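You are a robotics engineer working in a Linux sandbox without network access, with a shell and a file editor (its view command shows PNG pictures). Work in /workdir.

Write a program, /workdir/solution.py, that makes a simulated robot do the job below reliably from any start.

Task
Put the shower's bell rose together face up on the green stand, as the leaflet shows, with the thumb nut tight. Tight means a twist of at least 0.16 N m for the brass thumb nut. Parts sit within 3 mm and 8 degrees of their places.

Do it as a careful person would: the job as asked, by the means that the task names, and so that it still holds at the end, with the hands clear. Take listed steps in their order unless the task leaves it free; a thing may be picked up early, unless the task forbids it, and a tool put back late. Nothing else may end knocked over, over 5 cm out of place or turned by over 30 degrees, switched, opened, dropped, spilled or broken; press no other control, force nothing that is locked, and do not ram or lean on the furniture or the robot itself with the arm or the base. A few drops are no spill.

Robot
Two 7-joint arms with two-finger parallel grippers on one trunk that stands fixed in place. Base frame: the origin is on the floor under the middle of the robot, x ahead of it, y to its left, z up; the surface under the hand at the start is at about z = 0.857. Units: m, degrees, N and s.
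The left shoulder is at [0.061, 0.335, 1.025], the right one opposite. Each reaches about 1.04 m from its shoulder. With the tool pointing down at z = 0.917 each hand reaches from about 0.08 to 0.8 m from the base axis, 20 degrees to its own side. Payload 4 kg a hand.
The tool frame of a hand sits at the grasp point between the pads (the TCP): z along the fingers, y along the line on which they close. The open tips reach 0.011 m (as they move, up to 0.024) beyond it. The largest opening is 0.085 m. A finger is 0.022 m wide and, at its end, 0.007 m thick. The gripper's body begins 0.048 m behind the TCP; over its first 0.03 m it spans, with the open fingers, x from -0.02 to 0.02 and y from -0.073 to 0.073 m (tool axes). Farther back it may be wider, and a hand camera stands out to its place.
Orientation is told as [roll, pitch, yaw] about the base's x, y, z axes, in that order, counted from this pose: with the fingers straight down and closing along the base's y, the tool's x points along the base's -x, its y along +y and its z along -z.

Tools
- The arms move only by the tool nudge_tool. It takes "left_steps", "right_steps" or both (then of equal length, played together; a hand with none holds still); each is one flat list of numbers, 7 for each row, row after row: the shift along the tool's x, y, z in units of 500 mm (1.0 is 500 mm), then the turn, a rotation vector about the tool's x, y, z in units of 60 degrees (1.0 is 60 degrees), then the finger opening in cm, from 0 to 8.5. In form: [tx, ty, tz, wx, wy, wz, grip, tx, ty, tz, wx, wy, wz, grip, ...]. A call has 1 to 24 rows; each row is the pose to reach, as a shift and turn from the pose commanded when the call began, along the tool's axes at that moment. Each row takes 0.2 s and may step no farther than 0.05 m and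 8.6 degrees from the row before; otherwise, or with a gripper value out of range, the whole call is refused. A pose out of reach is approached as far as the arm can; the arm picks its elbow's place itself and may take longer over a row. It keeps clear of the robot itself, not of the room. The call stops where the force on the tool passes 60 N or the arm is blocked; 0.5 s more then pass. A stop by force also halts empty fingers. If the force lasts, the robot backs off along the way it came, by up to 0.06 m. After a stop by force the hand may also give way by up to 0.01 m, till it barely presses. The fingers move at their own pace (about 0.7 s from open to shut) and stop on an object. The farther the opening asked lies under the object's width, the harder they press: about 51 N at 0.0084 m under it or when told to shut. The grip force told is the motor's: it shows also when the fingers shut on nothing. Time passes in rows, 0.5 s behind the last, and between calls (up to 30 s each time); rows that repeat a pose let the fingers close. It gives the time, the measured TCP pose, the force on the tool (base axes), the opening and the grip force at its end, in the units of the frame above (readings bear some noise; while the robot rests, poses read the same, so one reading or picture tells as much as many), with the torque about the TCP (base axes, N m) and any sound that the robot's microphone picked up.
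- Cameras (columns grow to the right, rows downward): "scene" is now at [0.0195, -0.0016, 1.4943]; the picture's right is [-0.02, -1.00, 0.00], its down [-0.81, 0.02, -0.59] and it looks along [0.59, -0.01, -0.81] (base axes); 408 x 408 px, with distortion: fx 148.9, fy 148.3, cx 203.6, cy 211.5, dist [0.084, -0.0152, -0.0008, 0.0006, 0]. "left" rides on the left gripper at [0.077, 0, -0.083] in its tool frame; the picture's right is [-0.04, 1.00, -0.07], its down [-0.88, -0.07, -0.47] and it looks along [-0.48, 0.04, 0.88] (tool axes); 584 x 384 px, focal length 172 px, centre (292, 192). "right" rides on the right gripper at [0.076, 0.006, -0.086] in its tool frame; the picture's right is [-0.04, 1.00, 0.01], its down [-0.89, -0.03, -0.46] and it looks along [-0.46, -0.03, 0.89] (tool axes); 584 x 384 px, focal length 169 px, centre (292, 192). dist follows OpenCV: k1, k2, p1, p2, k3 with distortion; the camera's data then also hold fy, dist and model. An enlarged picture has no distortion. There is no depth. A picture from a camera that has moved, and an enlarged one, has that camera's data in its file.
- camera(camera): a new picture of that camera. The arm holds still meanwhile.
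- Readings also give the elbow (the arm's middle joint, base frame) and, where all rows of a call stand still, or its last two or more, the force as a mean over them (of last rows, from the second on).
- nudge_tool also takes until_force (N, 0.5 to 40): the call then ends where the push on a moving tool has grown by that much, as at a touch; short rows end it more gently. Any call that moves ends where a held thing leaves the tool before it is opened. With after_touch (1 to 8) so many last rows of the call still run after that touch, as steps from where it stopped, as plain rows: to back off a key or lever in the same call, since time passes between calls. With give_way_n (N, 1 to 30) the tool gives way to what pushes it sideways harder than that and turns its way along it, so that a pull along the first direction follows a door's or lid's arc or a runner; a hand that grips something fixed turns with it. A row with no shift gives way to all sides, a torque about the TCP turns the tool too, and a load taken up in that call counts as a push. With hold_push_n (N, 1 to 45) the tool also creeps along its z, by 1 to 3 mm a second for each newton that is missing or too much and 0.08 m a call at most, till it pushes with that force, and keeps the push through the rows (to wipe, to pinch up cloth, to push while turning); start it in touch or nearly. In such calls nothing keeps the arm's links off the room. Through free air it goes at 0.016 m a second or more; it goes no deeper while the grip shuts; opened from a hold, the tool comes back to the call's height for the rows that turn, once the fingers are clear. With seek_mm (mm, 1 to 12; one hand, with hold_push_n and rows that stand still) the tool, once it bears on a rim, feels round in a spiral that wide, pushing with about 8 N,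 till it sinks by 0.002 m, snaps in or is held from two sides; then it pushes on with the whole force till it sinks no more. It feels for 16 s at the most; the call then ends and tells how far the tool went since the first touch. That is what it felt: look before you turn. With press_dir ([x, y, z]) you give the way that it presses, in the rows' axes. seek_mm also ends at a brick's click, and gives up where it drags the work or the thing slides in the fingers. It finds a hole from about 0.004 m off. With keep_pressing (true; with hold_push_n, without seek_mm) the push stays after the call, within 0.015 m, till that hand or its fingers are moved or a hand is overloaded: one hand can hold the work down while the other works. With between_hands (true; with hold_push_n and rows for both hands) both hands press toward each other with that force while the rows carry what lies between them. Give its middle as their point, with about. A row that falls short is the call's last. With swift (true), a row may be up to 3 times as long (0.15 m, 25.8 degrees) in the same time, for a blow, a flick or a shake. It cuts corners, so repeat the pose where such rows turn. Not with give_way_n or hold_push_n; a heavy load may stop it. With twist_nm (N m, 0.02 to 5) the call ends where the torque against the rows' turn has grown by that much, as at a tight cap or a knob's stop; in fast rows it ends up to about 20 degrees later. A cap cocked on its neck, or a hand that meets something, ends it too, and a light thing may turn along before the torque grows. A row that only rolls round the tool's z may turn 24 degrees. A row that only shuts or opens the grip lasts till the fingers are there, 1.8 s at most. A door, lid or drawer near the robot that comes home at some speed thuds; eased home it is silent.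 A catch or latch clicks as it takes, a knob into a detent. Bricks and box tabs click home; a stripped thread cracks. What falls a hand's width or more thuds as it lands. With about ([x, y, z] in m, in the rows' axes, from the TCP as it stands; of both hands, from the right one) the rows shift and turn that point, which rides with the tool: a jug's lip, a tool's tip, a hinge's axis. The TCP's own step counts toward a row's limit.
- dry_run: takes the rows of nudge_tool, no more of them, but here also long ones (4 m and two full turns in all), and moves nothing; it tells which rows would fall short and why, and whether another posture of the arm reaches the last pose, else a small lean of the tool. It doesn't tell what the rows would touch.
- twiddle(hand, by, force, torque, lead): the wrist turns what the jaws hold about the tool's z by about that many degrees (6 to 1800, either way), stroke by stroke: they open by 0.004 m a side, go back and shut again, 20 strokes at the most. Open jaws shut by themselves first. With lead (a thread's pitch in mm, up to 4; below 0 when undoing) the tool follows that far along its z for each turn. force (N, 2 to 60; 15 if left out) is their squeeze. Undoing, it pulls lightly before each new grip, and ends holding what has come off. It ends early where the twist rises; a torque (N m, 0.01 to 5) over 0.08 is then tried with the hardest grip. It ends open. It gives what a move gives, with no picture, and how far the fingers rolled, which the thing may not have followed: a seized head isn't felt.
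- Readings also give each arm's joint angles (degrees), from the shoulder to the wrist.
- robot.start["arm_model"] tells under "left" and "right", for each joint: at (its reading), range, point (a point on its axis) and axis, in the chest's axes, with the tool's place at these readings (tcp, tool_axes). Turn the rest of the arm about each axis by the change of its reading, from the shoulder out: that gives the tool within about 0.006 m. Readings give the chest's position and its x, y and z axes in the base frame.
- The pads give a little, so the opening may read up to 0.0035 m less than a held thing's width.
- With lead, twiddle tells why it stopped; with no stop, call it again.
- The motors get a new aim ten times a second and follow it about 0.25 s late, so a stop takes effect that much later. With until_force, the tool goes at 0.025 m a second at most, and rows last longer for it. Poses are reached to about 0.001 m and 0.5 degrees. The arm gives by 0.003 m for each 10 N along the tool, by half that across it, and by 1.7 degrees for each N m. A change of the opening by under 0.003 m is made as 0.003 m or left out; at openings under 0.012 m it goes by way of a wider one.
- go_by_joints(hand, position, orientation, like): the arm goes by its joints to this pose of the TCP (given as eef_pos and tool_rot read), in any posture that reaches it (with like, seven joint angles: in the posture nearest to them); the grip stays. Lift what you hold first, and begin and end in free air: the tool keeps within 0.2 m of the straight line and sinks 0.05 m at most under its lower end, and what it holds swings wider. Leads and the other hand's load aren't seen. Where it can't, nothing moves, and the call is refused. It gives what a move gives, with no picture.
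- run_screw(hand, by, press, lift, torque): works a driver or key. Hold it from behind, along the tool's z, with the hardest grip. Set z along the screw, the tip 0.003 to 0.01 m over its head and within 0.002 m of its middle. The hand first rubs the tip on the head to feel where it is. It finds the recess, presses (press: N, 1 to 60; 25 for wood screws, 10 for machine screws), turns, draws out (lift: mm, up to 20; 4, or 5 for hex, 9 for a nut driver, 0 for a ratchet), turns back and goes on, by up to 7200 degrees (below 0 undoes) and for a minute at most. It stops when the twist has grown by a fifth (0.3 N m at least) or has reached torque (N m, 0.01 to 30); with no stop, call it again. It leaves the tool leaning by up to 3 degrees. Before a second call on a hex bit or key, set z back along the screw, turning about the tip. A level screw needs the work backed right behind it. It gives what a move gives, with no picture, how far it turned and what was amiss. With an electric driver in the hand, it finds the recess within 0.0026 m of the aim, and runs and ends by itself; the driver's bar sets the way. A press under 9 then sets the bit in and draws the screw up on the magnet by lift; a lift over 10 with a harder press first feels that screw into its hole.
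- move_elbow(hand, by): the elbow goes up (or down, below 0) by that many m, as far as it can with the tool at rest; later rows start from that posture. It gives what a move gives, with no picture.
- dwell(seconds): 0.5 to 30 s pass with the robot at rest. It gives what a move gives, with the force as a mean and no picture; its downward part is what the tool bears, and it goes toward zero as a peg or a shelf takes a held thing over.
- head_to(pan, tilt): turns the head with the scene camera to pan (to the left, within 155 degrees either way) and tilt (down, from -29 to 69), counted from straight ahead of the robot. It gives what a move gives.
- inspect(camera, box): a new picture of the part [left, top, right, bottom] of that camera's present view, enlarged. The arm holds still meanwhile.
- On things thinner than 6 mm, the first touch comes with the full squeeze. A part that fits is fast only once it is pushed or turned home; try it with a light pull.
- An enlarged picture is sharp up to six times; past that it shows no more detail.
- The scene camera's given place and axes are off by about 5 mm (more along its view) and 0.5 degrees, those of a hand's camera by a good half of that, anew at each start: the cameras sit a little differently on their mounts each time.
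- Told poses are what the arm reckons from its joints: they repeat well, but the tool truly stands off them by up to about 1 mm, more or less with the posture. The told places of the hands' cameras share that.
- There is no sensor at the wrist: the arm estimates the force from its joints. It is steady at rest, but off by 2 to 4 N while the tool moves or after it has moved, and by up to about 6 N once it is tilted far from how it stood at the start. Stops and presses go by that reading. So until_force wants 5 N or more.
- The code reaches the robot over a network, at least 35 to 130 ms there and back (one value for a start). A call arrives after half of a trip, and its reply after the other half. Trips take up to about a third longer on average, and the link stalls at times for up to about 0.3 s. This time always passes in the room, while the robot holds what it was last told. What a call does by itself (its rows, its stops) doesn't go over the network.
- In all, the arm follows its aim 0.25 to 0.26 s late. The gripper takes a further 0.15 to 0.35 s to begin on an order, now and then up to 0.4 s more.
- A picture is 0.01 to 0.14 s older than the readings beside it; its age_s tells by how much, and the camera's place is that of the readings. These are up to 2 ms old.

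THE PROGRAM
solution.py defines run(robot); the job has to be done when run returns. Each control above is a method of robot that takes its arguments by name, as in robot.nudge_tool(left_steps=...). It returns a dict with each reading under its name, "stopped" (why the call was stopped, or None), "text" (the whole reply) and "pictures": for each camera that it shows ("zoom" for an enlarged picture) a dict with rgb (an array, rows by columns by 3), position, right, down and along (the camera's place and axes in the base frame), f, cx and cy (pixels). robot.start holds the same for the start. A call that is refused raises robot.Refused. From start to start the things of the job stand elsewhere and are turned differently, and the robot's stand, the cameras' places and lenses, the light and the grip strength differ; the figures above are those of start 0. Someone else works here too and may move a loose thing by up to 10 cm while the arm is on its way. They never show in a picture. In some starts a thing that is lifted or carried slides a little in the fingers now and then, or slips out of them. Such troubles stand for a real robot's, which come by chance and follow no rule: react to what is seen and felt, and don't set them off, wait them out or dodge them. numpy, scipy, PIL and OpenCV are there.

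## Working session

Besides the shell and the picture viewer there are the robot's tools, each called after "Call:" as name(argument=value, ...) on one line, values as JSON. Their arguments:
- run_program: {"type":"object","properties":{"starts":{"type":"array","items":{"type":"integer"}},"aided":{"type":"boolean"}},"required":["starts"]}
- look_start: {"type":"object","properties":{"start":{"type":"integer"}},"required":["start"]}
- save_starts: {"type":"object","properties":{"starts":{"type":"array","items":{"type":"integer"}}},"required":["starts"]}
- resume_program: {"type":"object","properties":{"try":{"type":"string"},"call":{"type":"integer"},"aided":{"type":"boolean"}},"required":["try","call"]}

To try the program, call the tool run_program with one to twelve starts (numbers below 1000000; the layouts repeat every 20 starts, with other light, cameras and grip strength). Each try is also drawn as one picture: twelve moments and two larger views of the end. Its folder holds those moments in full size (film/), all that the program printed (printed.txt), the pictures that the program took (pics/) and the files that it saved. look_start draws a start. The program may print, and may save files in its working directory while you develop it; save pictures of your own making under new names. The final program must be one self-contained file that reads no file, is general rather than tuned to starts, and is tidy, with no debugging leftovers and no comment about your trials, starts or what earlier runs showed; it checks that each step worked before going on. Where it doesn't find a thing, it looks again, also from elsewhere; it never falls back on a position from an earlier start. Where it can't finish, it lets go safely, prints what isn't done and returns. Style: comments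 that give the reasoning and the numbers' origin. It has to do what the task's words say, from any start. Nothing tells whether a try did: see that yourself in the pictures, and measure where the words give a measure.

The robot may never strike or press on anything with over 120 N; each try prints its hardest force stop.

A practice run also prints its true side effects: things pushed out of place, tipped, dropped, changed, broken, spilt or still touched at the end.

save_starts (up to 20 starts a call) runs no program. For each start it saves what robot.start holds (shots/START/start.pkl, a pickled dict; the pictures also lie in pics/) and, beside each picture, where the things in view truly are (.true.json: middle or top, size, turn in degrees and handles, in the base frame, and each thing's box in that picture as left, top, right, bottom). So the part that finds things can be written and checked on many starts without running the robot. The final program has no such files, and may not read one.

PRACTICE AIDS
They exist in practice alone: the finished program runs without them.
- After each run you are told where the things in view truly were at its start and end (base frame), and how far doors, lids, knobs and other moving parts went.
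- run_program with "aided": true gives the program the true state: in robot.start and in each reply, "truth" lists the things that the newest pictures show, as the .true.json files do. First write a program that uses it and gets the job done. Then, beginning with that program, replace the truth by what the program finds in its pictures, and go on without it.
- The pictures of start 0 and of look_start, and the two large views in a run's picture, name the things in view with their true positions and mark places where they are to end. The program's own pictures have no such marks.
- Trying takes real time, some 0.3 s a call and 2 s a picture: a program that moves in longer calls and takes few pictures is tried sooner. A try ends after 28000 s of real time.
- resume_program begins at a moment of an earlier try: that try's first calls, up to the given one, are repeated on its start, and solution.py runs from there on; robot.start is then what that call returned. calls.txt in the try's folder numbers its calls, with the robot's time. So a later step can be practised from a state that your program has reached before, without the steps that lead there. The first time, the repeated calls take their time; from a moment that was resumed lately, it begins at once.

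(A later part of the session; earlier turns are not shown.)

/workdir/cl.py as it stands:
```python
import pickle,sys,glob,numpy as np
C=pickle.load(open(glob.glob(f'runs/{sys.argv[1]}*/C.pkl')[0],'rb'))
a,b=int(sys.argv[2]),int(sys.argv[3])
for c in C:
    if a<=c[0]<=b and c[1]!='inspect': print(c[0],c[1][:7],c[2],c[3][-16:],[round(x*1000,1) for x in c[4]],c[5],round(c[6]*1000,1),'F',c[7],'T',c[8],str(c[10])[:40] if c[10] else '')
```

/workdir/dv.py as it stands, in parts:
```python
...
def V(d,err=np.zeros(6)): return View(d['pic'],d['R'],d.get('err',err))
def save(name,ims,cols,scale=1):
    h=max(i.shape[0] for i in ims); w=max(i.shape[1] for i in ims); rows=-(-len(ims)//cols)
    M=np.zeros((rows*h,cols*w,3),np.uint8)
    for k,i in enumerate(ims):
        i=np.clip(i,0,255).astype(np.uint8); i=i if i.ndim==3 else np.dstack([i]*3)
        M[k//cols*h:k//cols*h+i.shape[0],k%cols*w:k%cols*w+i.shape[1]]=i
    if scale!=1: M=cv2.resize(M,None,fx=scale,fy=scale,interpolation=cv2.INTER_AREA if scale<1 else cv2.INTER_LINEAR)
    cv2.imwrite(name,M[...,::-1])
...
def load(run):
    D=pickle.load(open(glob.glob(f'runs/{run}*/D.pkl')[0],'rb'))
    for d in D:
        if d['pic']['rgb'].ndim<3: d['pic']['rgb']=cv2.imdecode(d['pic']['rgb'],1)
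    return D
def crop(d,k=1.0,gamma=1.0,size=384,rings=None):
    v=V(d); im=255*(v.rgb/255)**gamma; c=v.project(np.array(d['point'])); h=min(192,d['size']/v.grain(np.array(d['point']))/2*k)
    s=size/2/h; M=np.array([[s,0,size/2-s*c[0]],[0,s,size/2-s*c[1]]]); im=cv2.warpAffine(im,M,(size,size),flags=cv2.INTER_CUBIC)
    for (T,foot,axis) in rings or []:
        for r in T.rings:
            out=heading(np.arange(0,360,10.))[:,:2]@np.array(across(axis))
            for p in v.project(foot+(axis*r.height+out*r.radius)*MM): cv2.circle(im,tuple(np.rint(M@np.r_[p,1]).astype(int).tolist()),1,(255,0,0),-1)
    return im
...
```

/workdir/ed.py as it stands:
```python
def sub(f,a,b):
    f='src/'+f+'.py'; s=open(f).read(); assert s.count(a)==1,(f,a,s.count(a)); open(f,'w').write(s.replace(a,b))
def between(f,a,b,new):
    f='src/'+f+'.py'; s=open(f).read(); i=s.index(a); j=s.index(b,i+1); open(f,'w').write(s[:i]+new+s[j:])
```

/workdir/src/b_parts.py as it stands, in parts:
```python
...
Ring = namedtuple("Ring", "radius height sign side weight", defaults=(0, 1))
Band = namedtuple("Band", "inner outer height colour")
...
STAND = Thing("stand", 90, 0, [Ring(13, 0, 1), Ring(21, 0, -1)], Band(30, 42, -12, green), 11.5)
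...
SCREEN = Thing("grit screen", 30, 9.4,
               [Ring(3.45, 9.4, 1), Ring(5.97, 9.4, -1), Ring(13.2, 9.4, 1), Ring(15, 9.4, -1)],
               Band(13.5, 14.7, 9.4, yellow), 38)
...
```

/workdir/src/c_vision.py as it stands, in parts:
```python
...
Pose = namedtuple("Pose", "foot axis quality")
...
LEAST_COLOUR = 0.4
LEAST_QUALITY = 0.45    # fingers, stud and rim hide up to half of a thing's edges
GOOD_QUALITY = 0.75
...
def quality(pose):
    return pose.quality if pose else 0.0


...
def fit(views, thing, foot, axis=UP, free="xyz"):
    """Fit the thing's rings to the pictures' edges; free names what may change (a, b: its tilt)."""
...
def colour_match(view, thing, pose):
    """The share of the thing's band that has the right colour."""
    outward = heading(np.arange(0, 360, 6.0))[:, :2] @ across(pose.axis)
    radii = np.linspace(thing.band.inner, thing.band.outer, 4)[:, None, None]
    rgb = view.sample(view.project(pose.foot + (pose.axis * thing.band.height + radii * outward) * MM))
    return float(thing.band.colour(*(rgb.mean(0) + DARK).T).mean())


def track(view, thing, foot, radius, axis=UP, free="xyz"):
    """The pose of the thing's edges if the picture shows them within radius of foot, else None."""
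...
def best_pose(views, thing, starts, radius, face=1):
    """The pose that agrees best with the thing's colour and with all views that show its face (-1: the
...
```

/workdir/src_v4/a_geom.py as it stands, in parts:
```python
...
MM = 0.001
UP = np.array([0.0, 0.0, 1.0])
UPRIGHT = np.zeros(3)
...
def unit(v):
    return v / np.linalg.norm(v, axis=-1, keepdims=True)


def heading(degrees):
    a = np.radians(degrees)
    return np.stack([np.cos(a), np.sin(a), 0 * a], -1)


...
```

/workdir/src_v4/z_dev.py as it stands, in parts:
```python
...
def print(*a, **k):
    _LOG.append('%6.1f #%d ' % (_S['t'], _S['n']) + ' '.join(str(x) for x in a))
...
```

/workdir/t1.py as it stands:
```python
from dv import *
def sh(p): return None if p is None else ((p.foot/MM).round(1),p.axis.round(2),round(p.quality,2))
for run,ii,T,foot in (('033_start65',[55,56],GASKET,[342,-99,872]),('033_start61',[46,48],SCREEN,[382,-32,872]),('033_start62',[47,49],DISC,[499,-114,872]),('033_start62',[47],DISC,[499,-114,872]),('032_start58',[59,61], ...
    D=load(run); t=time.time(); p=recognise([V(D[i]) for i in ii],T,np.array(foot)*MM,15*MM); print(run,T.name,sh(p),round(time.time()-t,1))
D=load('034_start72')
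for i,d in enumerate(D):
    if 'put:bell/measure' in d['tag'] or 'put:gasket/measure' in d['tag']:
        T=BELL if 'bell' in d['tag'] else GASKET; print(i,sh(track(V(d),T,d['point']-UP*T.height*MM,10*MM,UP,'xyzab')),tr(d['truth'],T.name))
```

```bash
cd /workdir; sed -n 260,500p src/e_job.py
```

```text
            pass
        if self.held:           # it fell, so it is looked for under the hand first
            self.places[thing.name] = np.r_[self.held_foot()[:2], self.table + BOARD]
            self.held = None
        hand.rise(self.table + CRUISE)

    # ---- putting in place

    def carry(self, over):
        """Bring the held thing's foot to that height beside the work, and measure the work's place anew."""
        hand = self.hand
        top = DISC if self.stack[-1] is GASKET else self.stack[-1]      # black hardly shows on the dark rim
        foot = self.held_foot()
        near = self.base + (foot - self.base) * min(1, 0.1 / max(apart(foot, self.base), MM))
        hand.move(*self.present(np.r_[near[:2], over]), pace=0.03, rest=0)      # high enough 0.1 m before the stud
        place = self.seat(top)
        for back in (37, 20, 50):
            hand.move(*self.present(np.r_[place[:2], over] - attitude(WORK_YAW)[:, 0] * back * MM), pace=0.03, rest=2)
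            view = self.look_at(BELL, place + UP * (top.height - BELL.height) * MM)
            pose = track(view, top, place, 12 * MM, free="xy")
            if pose:
                break
            moved = self.spot(top, search(hand.look(place, 0.3), top, place, 0.12)[0][1])
            place = np.r_[moved.foot[:2], place[2]] if moved else place
        else:
            raise WorkMoved("I lost sight of the stand", top)
        # Parts have 0.5 mm of play round the stud. So the bell's own rings count while they show,
        # and after that the top part only tells whether the whole has been moved.
        base = np.r_[pose.foot[:2], self.base[2]]
        bell = fit([view], BELL, base, free="xy")
        if top is not STAND and bell.quality > 0.6:
            self.base = bell.foot
        elif top is STAND or apart(base, self.base) > 1.3 * MM:
            self.base = base

    def aim(self, thing, foot):
        """Hold the thing's foot at that point, following it if it slides in the fingers."""
        for _ in range(4):
            self.hand.move_exactly(*self.present(foot))
            if self.measure_held(thing):
                break

    def insert_bell(self):
        """The hexagonal foot is hidden under the bell, so its turn is found by feel: it has about
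        3 degrees of play either way, and fits once in every 60."""
        hand, top = self.hand, self.seat(STAND)
        for yaw in WORK_YAW + np.arange(-32, 33, 4):
            hand.move_exactly(*self.present(top + UP * 1.5 * MM, yaw))
            if hand.lower(self.present(self.base - UP * MM, yaw)[0][2], force=7) < 3 * MM:
                self.measure_held(BELL)
                return self.held_foot()[2] < self.base[2] + 3 * MM
        return False

    def thread_on(self, thing):
        """Lower the thing round the stud until it is seated or the fingertips are 1.2 mm over the
        bell's rim; the stud guides it for the rest of the way. True if the stud's tip did not stop it."""
        hand = self.hand
        hand.lower(max(self.base[2] + RIM + 1.2 * MM + tip_drop(hand.axes, hand.gap),
                       self.present(self.seat(thing) - UP * MM)[0][2]))
        # The nut meets its thread 2.5 mm under the tip.
        return self.base[2] + STUD - self.held_foot()[2] > (1.3 if thing is NUT else 8) * MM

    def put(self, thing):
        hand = self.hand
        entry = UP * (STAND.seat * MM if thing is BELL else STUD)
        for miss in np.array([[0, 0, 0], [0, 0, 0], [1, 0, 0], [-1, 0, 0], [0, 1, 0], [0, -1, 0]]) * MM:
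            self.carry((self.base + entry)[2] + 20 * MM)
            hand.move(*self.present(self.base + entry + UP * 20 * MM), pace=0.02, rest=0)
            # The gasket clears the stud widely and has to be exact only at the rim.
            self.aim(thing, self.base + miss + (UP * RIM if thing is GASKET else entry) + UP * 7 * MM)
            if self.insert_bell() if thing is BELL else self.thread_on(thing):
                self.places[thing.name] = self.seat(thing)
                return self.run_down() if thing is NUT else self.release(thing)
        raise Mishap("it does not go into its place")

    def centre_gasket(self, axis):
        """Push a leaning gasket off the rim by closing the fingers to its width along its slope.
        Seated, it stands only 3 mm over the rim, so the fingertips pass over it once it has dropped."""
        hand, width = self.hand, (GASKET.width - 2) * MM
        pos = self.base + UP * (RIM + 4.2 * MM + finger_reach(width))
        self.cruise_to(pos, (np.degrees(np.arctan2(axis[1], axis[0])) + 120) % 180 - 210, width + 16 * MM)
        hand.move_exactly(pos + UP * 8 * MM)
        if hand.lower(pos[2]) < 2 * MM:
            hand.move(opening=width, rest=2)
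            hand.move(opening=width + 6 * MM, rest=2)

    def settle(self, thing):
        """True once the thing is seen in its seat, within the 3 mm and 8 degrees that the job allows."""
        pose = self.examine(thing, self.seat(thing))
        for _ in range(3):
            # A gasket that is caught on the rim leans by only 4 to 6 degrees, yet would hold the plate up.
            if thing is GASKET and pose and angle_between(pose.axis, UP) > 2:
                self.centre_gasket(pose.axis)
                pose = self.examine(thing, self.seat(thing))
        # Only round the stud can a part get down to its seat, so the height vouches for the place.
        return bool(pose) and abs(pose.foot[2] - self.seat(thing)[2]) < 2.8 * MM and angle_between(pose.axis, UP) < 7

    # ---- the nut

    def nut_grip(self, foot):
        return foot + UP * (NUT_GRIP + finger_reach(NUT.width * MM))

    def surround_nut(self, foot, yaw):
        """Bring the open fingers down round the nut where it sits on the stud."""
        grip = self.nut_grip(foot)
        self.cruise_to(grip, yaw, 50 * MM)
        self.hand.move_exactly(grip + UP * 16 * MM, lean=UPRIGHT)
        if self.hand.lower(grip[2]) > 2.5 * MM:
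            raise Mishap("something is in the fingers' way")

    def run_down(self):
        """Turn the nut lightly until it meets the plate. That takes six turns of 1 mm; half a turn at
        a time keeps the wrist off its end and the hand on the axis."""
        hand, end = self.hand, self.nut_grip(self.seat(NUT))
        self.held, height = None, hand.pos[2]
        for _ in range(14):
            down = hand.twiddle(180, 0.06)
            height = max(end[2], height - 0.5 * MM)
            hand.move(np.r_[end[:2], height], hand.bearing(end) - 90, UPRIGHT, 36 * MM)
            if down:
                break

    def restart_nut(self, foot):
        """A nut that has stopped short is backed off, which rights it, and run down again."""
        self.surround_nut(foot, self.hand.bearing(foot) - 270)
        self.hand.twiddle(-180, TORQUE)
        self.run_down()

    def hold_stand(self):
        """The stand is light and would turn with the nut, so the left fingertips press it down. They
        come in at 45 degrees, which keeps the hands apart, and land 36 mm from the axis: outside the
        socket (23 mm) and inside the stand's narrow sides (45 mm), however it is turned."""
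        helper = self.helper
        bearing = helper.bearing(self.base)
        yaw, lean = bearing + 90, helper.outward(self.base, 45)         # its camera on the robot's side
        axes = attitude(yaw, lean)
        pos = self.base - heading(bearing) * 34 * MM - axes[:, 2] * finger_reach(0)
        pos[2] = self.table + STAND_FACE + tip_drop(axes, 0)
        self.way_back = [helper.aim.copy()]
        for back, up in ((0.1, 0.1), (0.03, 0.02)):
            if not helper.move(pos - axes[:, 2] * back + UP * up, yaw, lean, opening=0, pace=0.03, rest=0):
                return
            self.way_back.append(helper.aim.copy())
        if helper.move_exactly(pos + UP * 8 * MM) and helper.lower(pos[2] - 6 * MM, pace=MM) < 10 * MM:
            helper.move(rest=12, hold_push_n=22, keep_pressing=True, press_dir=(axes.T @ -UP).tolist())

    def leave_stand(self):
        self.helper.adopt()
        while self.way_back:
            pose = self.way_back.pop()
            self.helper.move(pose[:3], pose[3], pose[4:], pace=0.02, rest=0)

    def tighten(self):
        """Tighten the nut while the other hand holds the stand. True if the torque was reached."""
        hand = self.hand
        self.base[:2] = self.find(NUT, self.seat(NUT)).foot[:2]
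        # Short strokes keep the hand's flat side, without the camera, towards the other hand.
        yaw = self.helper.bearing(self.base) - 160
        self.surround_nut(self.seat(NUT), yaw)
        self.hold_stand()
        stops = 0
        for _ in range(12):
            stops = stops + 1 if hand.twiddle(40, TORQUE) else 0
            hand.move(self.nut_grip(self.seat(NUT)), yaw, UPRIGHT, 36 * MM)
            if stops == 2:      # an estimated torque counts once it repeats
                break
        return stops == 2

    # ---- the whole

    def mount(self, thing):
        shunned = []
        for _ in range(8):
            foot, axis, _ = self.find(thing, self.places[thing.name])
            self.places[thing.name] = foot
            at_seat_height = thing.name in self.homes and abs(foot[2] - self.seat(thing)[2]) < 3 * MM
            try:
                if thing is NUT and apart(foot, self.base) < NUT.width / 2 * MM:
                    self.restart_nut(foot)      # lifting it would lift the whole rose
                elif at_seat_height and apart(foot, self.base) > (PLATE.width / 2 if thing is NUT else 8) * MM:
                    self.base[:2] = foot[:2]    # the stand was moved with the thing on it
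                else:
                    self.pick(thing, foot, axis if angle_between(axis, UP) > 3 else UP, shunned)
                    self.put(thing)
            except Mishap as what:
                print(f"The {thing.name}: {what}.")
                self.let_go(thing)
                if isinstance(what, WorkMoved):
                    self.base[:2] = self.find(what.top, self.seat(what.top)).foot[:2]
            if apart(self.places[thing.name], self.base) < 20 * MM and self.settle(thing):
                self.stack.append(thing)
                return
        raise GiveUp(f"the {thing.name} is not in its place after eight tries")

    def assemble(self):
        self.get_ready()
        self.calibrate()
        self.note_places()
        for thing in PARTS:
            self.mount(thing)
        for _ in range(3):
            try:
                self.tight = self.tighten()
            except Mishap as what:
                print(f"The {NUT.name}: {what}.")
            self.leave_stand()
            if self.tight:
                break
        if not (self.tight and self.settle(NUT)):
            raise GiveUp("the thumb nut does not get tight in its place")

    def stand_clear(self):
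        """Put down whatever is held and take both hands away from the work."""
        self.leave_stand()
        if self.held:
            self.let_go(PARTS[len(self.stack) - 1])
        self.hand.rise(self.table + CRUISE + 0.08)


def run(robot):
    job = Job(robot)
    try:
        job.assemble()
        print("Done: all seven parts were seen in their seats, and the thumb nut is tight.")
    except (GiveUp, Mishap, robot.Refused) as reason:
        left = [f"mounting the {thing.name}" for thing in PARTS if thing not in job.stack] + ["tightening the nut"]
        print(f"Stopped: {reason}. Not done: {', '.join(left)}.")
    try:
        job.stand_clear()
    except (Mishap, robot.Refused) as reason:
        print(f"The hands may not be clear: {reason}.")
```

```bash
cd /workdir; cat > /tmp/p1.py <<'EOF'
from ed import *
between('b_parts','# A part that has fallen may show','for thing, colour in','''# A part that has fallen may show its plain underside, with the outline and the countersunk hole.
OVERTURNED = {thing.name: thing._replace(rings=[Ring(thing.width / 2, thing.height, 0), Ring(3.45, thing.height - 1, 1)],
                                         band=Band(5.5, thing.width / 2 - 2, thing.height, colour))
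              ''')
between('c_vision','def best_pose','def recognise_on_side','''def best_pose(views, thing, starts, radius):
    """The pose that agrees best with the thing's colour and with all views that show its face, tried
    from each start (foot, axis). None if none is good."""
    best = None
    for foot, axis in starts:
        facing = [view for view in views if unit(view.pos - foot - axis * thing.band.height * MM) @ axis > 0.3]
        for view in facing:
            pose = track(view, thing, foot, radius, axis, "xyzab")
            pose = pose and fit(facing, thing, pose.foot, pose.axis, "xyzab")
            if quality(pose) > max(LEAST_QUALITY, quality(best)) and colour_match(view, thing, pose) > LEAST_COLOUR:
                best = pose
        if quality(best) > GOOD_QUALITY:
            break
    return best


def flip(thing, pose):
    """The pose of a thing that fills the same room the other way up."""
    return Pose(pose.foot + pose.axis * thing.height * MM, -pose.axis, pose.quality)


def recognise(views, thing, ground, radius):
    """The pose of a thing that lies near that point on either face, leaning by up to 30 degrees, or None."""
    if thing is STAND:
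        return track(views[0], thing, ground, radius)
    slopes = np.r_[[UPRIGHT], heading(np.arange(0, 360, 60)) * 0.17, heading(np.arange(0, 360, 45)) * 0.4]
    starts = [(ground, axis) for axis in unit(UP + slopes)]
    pose = best_pose(views, thing, starts, radius)
    if quality(pose) < GOOD_QUALITY and thing.name in OVERTURNED:
        other = best_pose(views, OVERTURNED[thing.name], starts, radius)
        if quality(other) > max(GOOD_QUALITY, quality(pose) + 0.15):       # the top has these few edges too
            return flip(thing, other)
    return pose


''')
EOF
PYTHONPATH=. python3 /tmp/p1.py; python3 t1.py; python3 -c "
from dv import *
D=load('033_start61'); E=load('033_start62')
save('pics/m.png',[crop(D[46]),crop(D[48]),crop(E[47]),crop(E[49])],4)
for i in (46,48): print(D[i]['point'],D[i]['tag'],[t for t in D[i]['truth'] if 'screen' in t['name']])
"
```

```text
033_start65 gasket (array([340.7, -99.3, 882.8]), array([0.19, 0.23, 0.95]), 0.63) 21.8
033_start61 grit screen None 18.2
033_start62 spreader disc (array([ 499.7, -113.9,  886.3]), array([-0.  , -0.01, -1.  ]), 0.99) 11.3
033_start62 spreader disc (array([ 499.6, -115. ,  876.1]), array([0.  , 0.14, 0.99]), 0.83) 0.3
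032_start58 nozzle plate (array([463.5, -72.1, 869.5]), array([ 0.  , -0.22,  0.98]), 0.82) 0.8
033_start65 spreader disc (array([ 341.6, -277. ,  884.1]), array([0.05, 0.38, 0.92]), 0.96) 0.8
033_start63 gasket (array([456.1, -82.1, 859.6]), array([ 0.01, -0.34,  0.94]), 0.91) 0.4
033_start60 flow limiter None 5.9
19 (array([ 441.5, -252.6,  901.4]), array([ 0., -0.,  1.]), 0.87) [ 0.441 -0.254  0.901]
20 (array([ 442.5, -253.3,  903.2]), array([-0.  , -0.06,  1.  ]), 0.85) [ 0.442 -0.257  0.901]
21 (array([ 442.9, -252.4,  903.9]), array([-0.01, -0.06,  1.  ]), 0.88) [ 0.442 -0.256  0.901]
22 (array([ 442.9, -251.3,  905.6]), array([-0.  , -0.06,  1.  ]), 0.88) [ 0.443 -0.255  0.903]
71 (array([ 442.8, -253.4,  951.8]), array([ 0.09, -0.01,  1.  ]), 0.72) [ 0.443 -0.253  0.949]
72 (array([ 445.5, -255.5,  949.7]), array([-0.02,  0.04,  1.  ]), 0.74) [ 0.445 -0.255  0.949]
73 (array([ 442.4, -253.1,  953.2]), array([-0.,  0.,  1.]), 0.76) [ 0.442 -0.253  0.953]
[ 0.3824 -0.0319  0.8818] /find:screen [{'name': 'yellow grit screen', 'centre': [0.382, -0.032, 0.876], 'size': [0.029, 0.029, 0.009], 'yaw': 100.0, 'tilt': 180, 'foot_top_z': [0.871, 0.88]}]
[ 0.3822 -0.0316  0.8814] /pick:screen [{'name': 'yellow grit screen', 'centre': [0.382, -0.032, 0.876], 'size': [0.029, 0.029, 0.009], 'yaw': 100.0, 'tilt': 180, 'foot_top_z': [0.871, 0.88]}]
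```

View /workdir/pics/m.png

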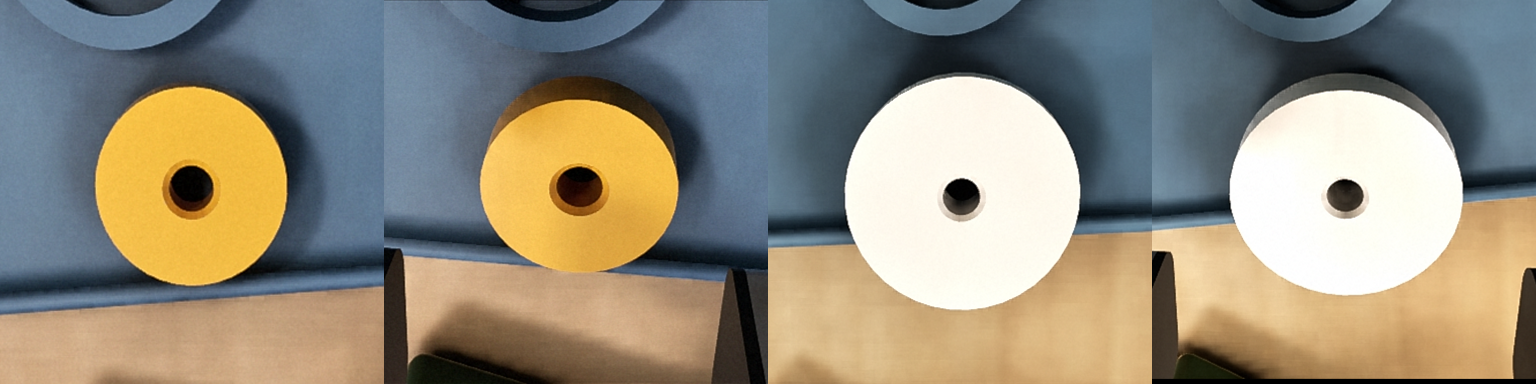

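```bash
cd /workdir; cat > t4.py <<'EOF'
from dv import *
def sh(p): return None if p is None else ((p.foot/MM).round(1),p.axis.round(2),round(p.quality,2))
D=load('033_start61'); vs=[V(D[i]) for i in (46,48)]; T=OVERTURNED[SCREEN.name]; g=np.array([382,-32,872])*MM
for v in vs:
    p=track(v,T,g,0.015,UP,'xyzab'); print(sh(p), p and colour_match(v,T,p), p and sh(fit(vs,T,p.foot,p.axis,'xyzab')))
for r in (14,14.3,14.6,15):
    T2=T._replace(rings=[Ring(r,9.4,0)]); print(r,sh(fit(vs,T2,g,UP,'xyz')))
for r in (3.2,3.45,3.7):
    T2=T._replace(rings=[Ring(r,8.4,1)]); print(r,sh(fit(vs,T2,g,UP,'xyz')))
print([ (t['name'],t['size']) for t in D[11]['truth'] if 'size' in t])
EOF
python3 t4.py
```

```text
(array([382.2, -31.6, 872. ]), array([0., 0., 1.]), 1.0) 1.0 (array([382.6, -31.8, 870.9]), array([-0.04,  0.  ,  1.  ]), 0.65)
(array([382.5, -31.2, 871.8]), array([ 0., -0.,  1.]), 0.99) 1.0 (array([382.6, -31.8, 870.9]), array([-0.04,  0.  ,  1.  ]), 0.65)
14 (array([382.1, -33.1, 870.4]), array([0., 0., 1.]), 0.32)
14.3 (array([382.2, -30.7, 873.6]), array([0., 0., 1.]), 0.36)
14.6 (array([382.3, -31.1, 872.5]), array([0., 0., 1.]), 0.39)
15 (array([382.5, -31.6, 871.1]), array([0., 0., 1.]), 0.67)
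3.2 (array([382.1, -30.8, 876. ]), array([0., 0., 1.]), 0.46)
3.45 (array([382.2, -31.8, 871. ]), array([0., 0., 1.]), 0.66)
3.7 (array([382. , -31.6, 873.4]), array([0., 0., 1.]), 0.45)
[('green holding stand', [0.12, 0.09, 0.032]), ('chrome bell', [0.058, 0.058, 0.08]), ('green flow limiter', [0.02, 0.02, 0.01]), ('yellow grit screen', [0.029, 0.029, 0.009]), ('white spreader disc', [0.042, 0.042, 0.015]), ('black rubber gasket', [0.053, 0.053, 0.007]), ('grey nozzle plate', [0.058, 0.058, 0.009]), ('brass thumb nut', [0.024, 0.024, 0.016]), ('mini shower gel bottle', [0.029, 0.028, 0.069]), ('nail brush', [0.09, 0.032, 0.03]), ('mini shower gel bottle', [0.029, 0.028, 0.069]), ('empty soap pack', [0.055, 0.048, 0.043]), ('empty bulb box', [0.062, 0.082, 0.156])]
```

```bash
cd /workdir; cat > /tmp/p2.py <<'EOF'
from ed import *
sub('c_vision','''            pose = pose and fit(facing, thing, pose.foot, pose.axis, "xyzab")
            if quality(pose) > max(LEAST_QUALITY, quality(best)) and colour_match(view, thing, pose) > LEAST_COLOUR:
                best = pose
''','''            if pose and colour_match(view, thing, pose) > LEAST_COLOUR:
                foot, axis, _ = fit(facing, thing, pose.foot, pose.axis, "xyzab")
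                # The arm's told poses disagree by up to 0.5 mm, so each view may shift the thing for itself.
                share = np.mean([fit([each], thing, foot, axis, "xy").quality for each in facing])
                if share > max(LEAST_QUALITY, quality(best)):
                    best = Pose(foot, axis, share)
''')
sub('c_vision','''    for foot, axis in starts:
        facing = [view for view in views if unit(view.pos - foot - axis * thing.band.height * MM) @ axis > 0.3]
        for view in facing:
            pose = track(view, thing, foot, radius, axis, "xyzab")
''','''    for place, way_up in starts:
        facing = [view for view in views if unit(view.pos - place - way_up * thing.height * MM) @ way_up > 0.3]
        for view in facing:
            pose = track(view, thing, place, radius, way_up, "xyzab")
''')
EOF
PYTHONPATH=. python3 /tmp/p2.py; python3 t1.py | head -8; cat regress.py; python3 cl.py 034_start75 50 75; python3 -c "
from dv import *
D=load('034_start75')
for i,d in enumerate(D): print(i,d['n'],d['tag'],(d['p']/MM).round(),round(d['size']/MM),(np.array(d['point'])/MM).round())
" | head -40
```

```text
033_start65 gasket (array([340.7, -99.3, 882.9]), array([0.19, 0.23, 0.95]), np.float64(0.63)) 23.6
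033_start61 grit screen (array([382.2, -31.8, 880.3]), array([ 0.04, -0.  , -1.  ]), np.float64(0.95)) 15.8
033_start62 spreader disc (array([ 499.7, -113.9,  886.3]), array([-0.  , -0.01, -1.  ]), np.float64(0.99)) 13.9
033_start62 spreader disc (array([ 499.6, -115. ,  876.1]), array([0.  , 0.14, 0.99]), np.float64(0.84)) 0.3
032_start58 nozzle plate (array([463.5, -72.1, 869.5]), array([ 0.  , -0.22,  0.98]), np.float64(0.84)) 0.8
033_start65 spreader disc (array([ 341.6, -277. ,  884.1]), array([0.05, 0.38, 0.92]), np.float64(0.96)) 0.7
033_start63 gasket (array([456.1, -82.1, 859.6]), array([ 0.01, -0.34,  0.94]), np.float64(0.91)) 0.3
033_start60 flow limiter None 8.0
# re-run recognition on all logged views and compare with truth
from dv import *
import re,collections
from multiprocessing import Pool
def one(p):
    run=p.split('/')[1]; out=[]; D=load(run); log=open(f'runs/{run}/log.txt').read()
    for m in re.finditer(r'rec v(\d+) (\w+) (?:Pose\(\[([^\]]*)\] ax\[([^\]]*)\] q([\d.]+)|None).*?TRUE \[(-?\d+), (-?\d+)\] z\[(\d+), \d+\] yaw-?\d+ tilt(\d+)',log):
        i=int(m.group(1)); T=next((t for t in PARTS if t.name.endswith(m.group(2))),None)
        if T is None or not m.group(3) or int(m.group(9))>30: continue
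        foot=np.array([float(x) for x in m.group(3).split()])*MM; ax=np.radians([float(x) for x in m.group(4).split()]); ax=np.r_[ax,np.sqrt(1-ax@ax)]
        p=fit([V(D[i])],T,foot+[0.3*MM,0.3*MM,0],ax,'xyz')
        out.append((T.name,D[i]['tag'].split('/')[-1].split(':')[0],float(m.group(5)),p.quality,np.linalg.norm(p.foot-foot)/MM))
    return out
if __name__=='__main__':
    R=sum(Pool(2).map(one,sorted(sum([glob.glob(f'runs/{a}*/D.pkl') for a in sys.argv[1:]],[]))),[])
    for k in sorted({r[:2] for r in R}):
        a=np.array([r[2:] for r in R if r[:2]==k]); print(k,len(a),'old',np.percentile(a[:,0],[0,50]).round(2),'new',np.percentile(a[:,1],[0,50]).round(2),'shift',np.percentile(a[:,2],[50,100]).round(2))
50 nudge_t 81.2 /pick:bell [352.3, -65.8, 958.0] [0.1, 0.1, -89.8] 70.4 F [0.5, 0.1, 2.0] T [-0.02, -0.04, 0.13] 
51 nudge_t 82.2 /pick:bell [353.3, -66.4, 958.0] [0.2, 0.2, -89.8] 70.4 F [0.1, -0.4, 0.4] T [0.05, -0.14, 0.17] 
52 nudge_t 83.2 /pick:bell [353.4, -65.1, 958.0] [0.2, 0.1, -89.8] 70.4 F [-0.6, -0.9, 1.1] T [0.03, -0.17, 0.14] 
53 nudge_t 84.2 /pick:bell [353.4, -65.2, 958.0] [0.2, 0.2, -89.8] 70.4 F [-0.6, -0.7, 0.9] T [0.02, -0.17, 0.12] 
54 nudge_t 87.0 /pick:bell [354.0, -65.6, 936.2] [0.2, 0.2, -89.8] 70.4 F [1.6, -0.1, 1.8] T [-0.05, 0.22, 0.07] 
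55 nudge_t 88.8 /pick:bell [353.9, -65.6, 936.2] [0.2, 0.1, -89.8] 58.8 F [1.3, 0.4, 2.2] T [-0.1, 0.19, 0.06] 
56 nudge_t 90.1 /pick:bell [353.9, -65.8, 961.9] [0.2, 0.2, -89.8] 58.8 F [0.7, 0.3, -1.6] T [-0.05, 0.07, 0.01] 
58 nudge_t 91.6 /put:bell/carry [350.7, -112.9, 982.1] [0.3, 0.4, -89.9] 47.6 F [-0.4, -1.0, 1.1] T [0.19, -0.05, 0.0] stopped in row 2 (right hand): the held 
59 nudge_t 92.9 /let_go:bell [350.4, -112.5, 982.0] [0.2, 0.4, -89.8] 0.0 F [1.1, -0.6, 0.6] T [0.17, 0.22, -0.05] 
60 nudge_t 93.9 /let_go:bell [350.9, -113.0, 1003.4] [0.2, 0.0, -89.8] 0.0 F [1.0, 1.0, 0.0] T [-0.19, -0.01, 0.0] 
61 nudge_t 95.3 /find:bell [395.1, -157.2, 1003.1] [0.0, 0.1, -89.9] 85.2 F [0.6, -0.1, 0.7] T [0.05, -0.04, 0.01] 
63 nudge_t 96.8 /find:bell [350.1, -112.0, 1003.1] [0.0, 0.1, -89.8] 85.2 F [0.0, -0.1, 0.7] T [-0.07, -0.13, 0.08] 
65 nudge_t 103.7 /find:bell [350.3, -171.9, 1002.6] [0.0, 0.1, -89.9] 85.2 F [1.4, 0.0, 1.1] T [-0.11, 0.12, 0.06] 
72 nudge_t 120.1 /find:bell [350.4, -171.3, 1173.4] [0.1, 0.1, -89.8] 85.2 F [1.2, -0.2, 1.6] T [-0.11, 0.06, -0.03] 
73 nudge_t 122.9 /find:bell [399.8, -80.1, 1173.2] [-0.1, 0.2, -19.9] 85.2 F [0.7, -0.3, 2.3] T [0.03, -0.07, -0.01] 
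0 8 /calibrate/find:stand [ 399.  -81. 1170.] 900 [371. -70. 892.]
1 9 /calibrate/find:stand [ 399.  -81. 1170.] 120 [ 341. -209.  892.]
2 11 /calibrate/find:stand [ 399. -231. 1170.] 120 [ 342. -210.  891.]
3 14 /calibrate/find:stand [ 386. -255. 1000.] 120 [ 342. -210.  891.]
4 16 /calibrate/find:stand [ 341. -210. 1000.] 120 [ 342. -210.  891.]
5 18 /calibrate [ 343. -210. 1042.] 70 [ 344. -210.  892.]
6 20 /calibrate [ 373. -236. 1042.] 70 [ 344. -210.  892.]
7 22 /calibrate [ 374. -236.  967.] 70 [ 344. -210.  892.]
8 24 /calibrate [ 335. -204.  967.] 70 [ 344. -210.  892.]
9 27 /calibrate [ 312. -185.  966.] 70 [ 344. -210.  892.]
10 29 /calibrate [ 350. -217.  967.] 70 [ 344. -210.  892.]
11 31 /calibrate [ 312. -185. 1042.] 70 [ 344. -210.  892.]
12 39 /calibrate [ 341. -248. 1000.] 120 [ 343. -211.  895.]
13 41 /note_places [ 398.  -20. 1164.] 420 [380.   0. 863.]
14 44 /find:bell [ 396. -112. 1003.] 89 [353. -67. 929.]
15 46 /find:bell [ 352.  -67. 1003.] 89 [353. -67. 929.]
16 49 /pick:bell [352. -66. 977.] 89 [353. -66. 929.]
17 57 /pick:bell/measure_held:bell [354. -66. 962.] 79 [353. -66. 955.]
18 62 /find:bell [ 395. -157. 1003.] 89 [ 350. -112.  929.]
19 64 /find:bell [ 350. -112. 1003.] 89 [ 350. -112.  929.]
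20 66 /find:bell [ 350. -172. 1003.] 280 [ 350. -112.  866.]
21 67 /find:bell [ 350. -172. 1003.] 89 [ 450. -183.  926.]
22 68 /find:bell [ 350. -172. 1003.] 89 [ 438. -176.  943.]
23 69 /find:bell [ 350. -172. 1003.] 89 [ 436. -175.  945.]
24 70 /find:bell [ 350. -172. 1003.] 89 [417. -85. 926.]
25 71 /find:bell [ 350. -172. 1003.] 89 [ 429. -101.  945.]
26 74 /find:bell [ 400.  -80. 1173.] 900 [372. -70. 866.]
27 75 /find:bell [ 400.  -80. 1173.] 89 [456. 187. 945.]
28 76 /find:bell [ 400.  -80. 1173.] 89 [459. 188. 943.]
29 77 /find:bell [ 400.  -80. 1173.] 89 [469. 199. 926.]
30 78 /find:bell [ 400.  -80. 1173.] 89 [ 398. -458.  926.]
31 79 /find:bell [ 400.  -80. 1173.] 89 [ 647. -128.  945.]
32 81 /find:bell [ 330.   50. 1173.] 900 [360.  55. 866.]
33 82 /find:bell [ 330.   50. 1173.] 89 [ 424. -359.  945.]
34 83 /find:bell [ 330.   50. 1173.] 89 [ 423. -362.  943.]
35 84 /find:bell [ 330.   50. 1173.] 89 [ 433. -225.  945.]
36 85 /find:bell [ 330.   50. 1173.] 89 [ 464. -164.  926.]
37 86 /find:bell [ 330.   50. 1173.] 89 [ 434. -227.  943.]
38 88 /find:bell [ 360. -251. 1173.] 900 [ 390. -245.  866.]
39 89 /find:bell [ 360. -251. 1173.] 89 [ 433. -411.  945.]
```

```bash
cd /workdir; cat qstat.py; python3 qstat.py 034 2>&1 | tail -40; python3 -c "
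from dv import *
D=load('034_start75'); save('pics/m.png',[D[13]['pic']['rgb'],D[26]['pic']['rgb'],D[20]['pic']['rgb'],D[18]['pic']['rgb']],2)
"
```

```text
import re,glob,collections,numpy as np,sys
Q=collections.defaultdict(list)
for f in sorted(sum([glob.glob(f'runs/{a}*/log.txt') for a in sys.argv[1:]],[])):
    tag=''
    for l in open(f):
        m=re.search(r'>> (\S+)',l)
        if m: tag=m.group(1).split('/')[-1].split(':')[0]
        m=re.search(r'rec v(\d+) (\w+) Pose.* q([\d.]+)',l)
        if m: Q[(m.group(2),tag)].append(float(m.group(3)))
for k in sorted(Q): print(k,len(Q[k]),np.percentile(Q[k],[0,10,50,100]).round(2))
('bell', 'carry') 9 [0.89 0.89 0.92 0.95]
('bell', 'choose_grasp') 10 [0.94 0.97 0.98 0.99]
('bell', 'find') 10 [0.63 0.69 0.87 0.98]
('bell', 'measure_held') 31 [0.49 0.54 0.89 0.94]
('bell', 'settle') 9 [0.71 0.74 0.9  0.95]
('disc', 'carry') 18 [0.59 0.64 0.84 0.91]
('disc', 'choose_grasp') 9 [0.99 1.   1.   1.  ]
('disc', 'find') 9 [0.81 0.87 0.96 1.  ]
('disc', 'measure_held') 20 [0.88 0.88 0.91 0.94]
('disc', 'settle') 9 [0.66 0.66 0.87 0.9 ]
('gasket', 'centre_gasket') 3 [0.74 0.76 0.83 0.88]
('gasket', 'choose_grasp') 10 [0.82 0.82 0.84 0.87]
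('gasket', 'find') 12 [0.82 0.85 0.9  0.96]
('gasket', 'measure_held') 23 [0.46 0.71 0.74 0.81]
('gasket', 'settle') 9 [0.6  0.68 0.79 0.91]
('limiter', 'carry') 9 [0.77 0.77 0.8  0.86]
('limiter', 'choose_grasp') 9 [1. 1. 1. 1.]
('limiter', 'find') 9 [0.75 0.76 1.   1.  ]
('limiter', 'measure_held') 18 [0.96 0.97 0.99 1.  ]
('limiter', 'settle') 9 [0.64 0.73 0.81 0.85]
('nut', 'choose_grasp') 9 [0.94 0.94 0.99 1.  ]
('nut', 'find') 18 [0.64 0.7  0.88 1.  ]
('nut', 'measure_held') 20 [0.78 0.87 0.91 0.97]
('nut', 'settle') 18 [0.65 0.68 0.86 0.97]
('plate', 'carry') 9 [0.79 0.81 0.97 1.  ]
('plate', 'choose_grasp') 9 [0.78 0.78 0.91 0.99]
('plate', 'find') 9 [0.69 0.79 0.96 0.99]
('plate', 'measure_held') 18 [0.6  0.76 0.84 0.97]
('plate', 'settle') 9 [0.66 0.72 0.86 0.95]
('screen', 'carry') 9 [0.86 0.86 0.89 0.91]
('screen', 'choose_grasp') 9 [1. 1. 1. 1.]
('screen', 'find') 9 [0.63 0.88 0.98 1.  ]
('screen', 'measure_held') 21 [0.67 0.75 0.82 0.93]
('screen', 'settle') 9 [0.61 0.71 0.84 0.86]
('stand', 'carry') 9 [0.99 1.   1.   1.  ]
('stand', 'find') 43 [1. 1. 1. 1.]
```

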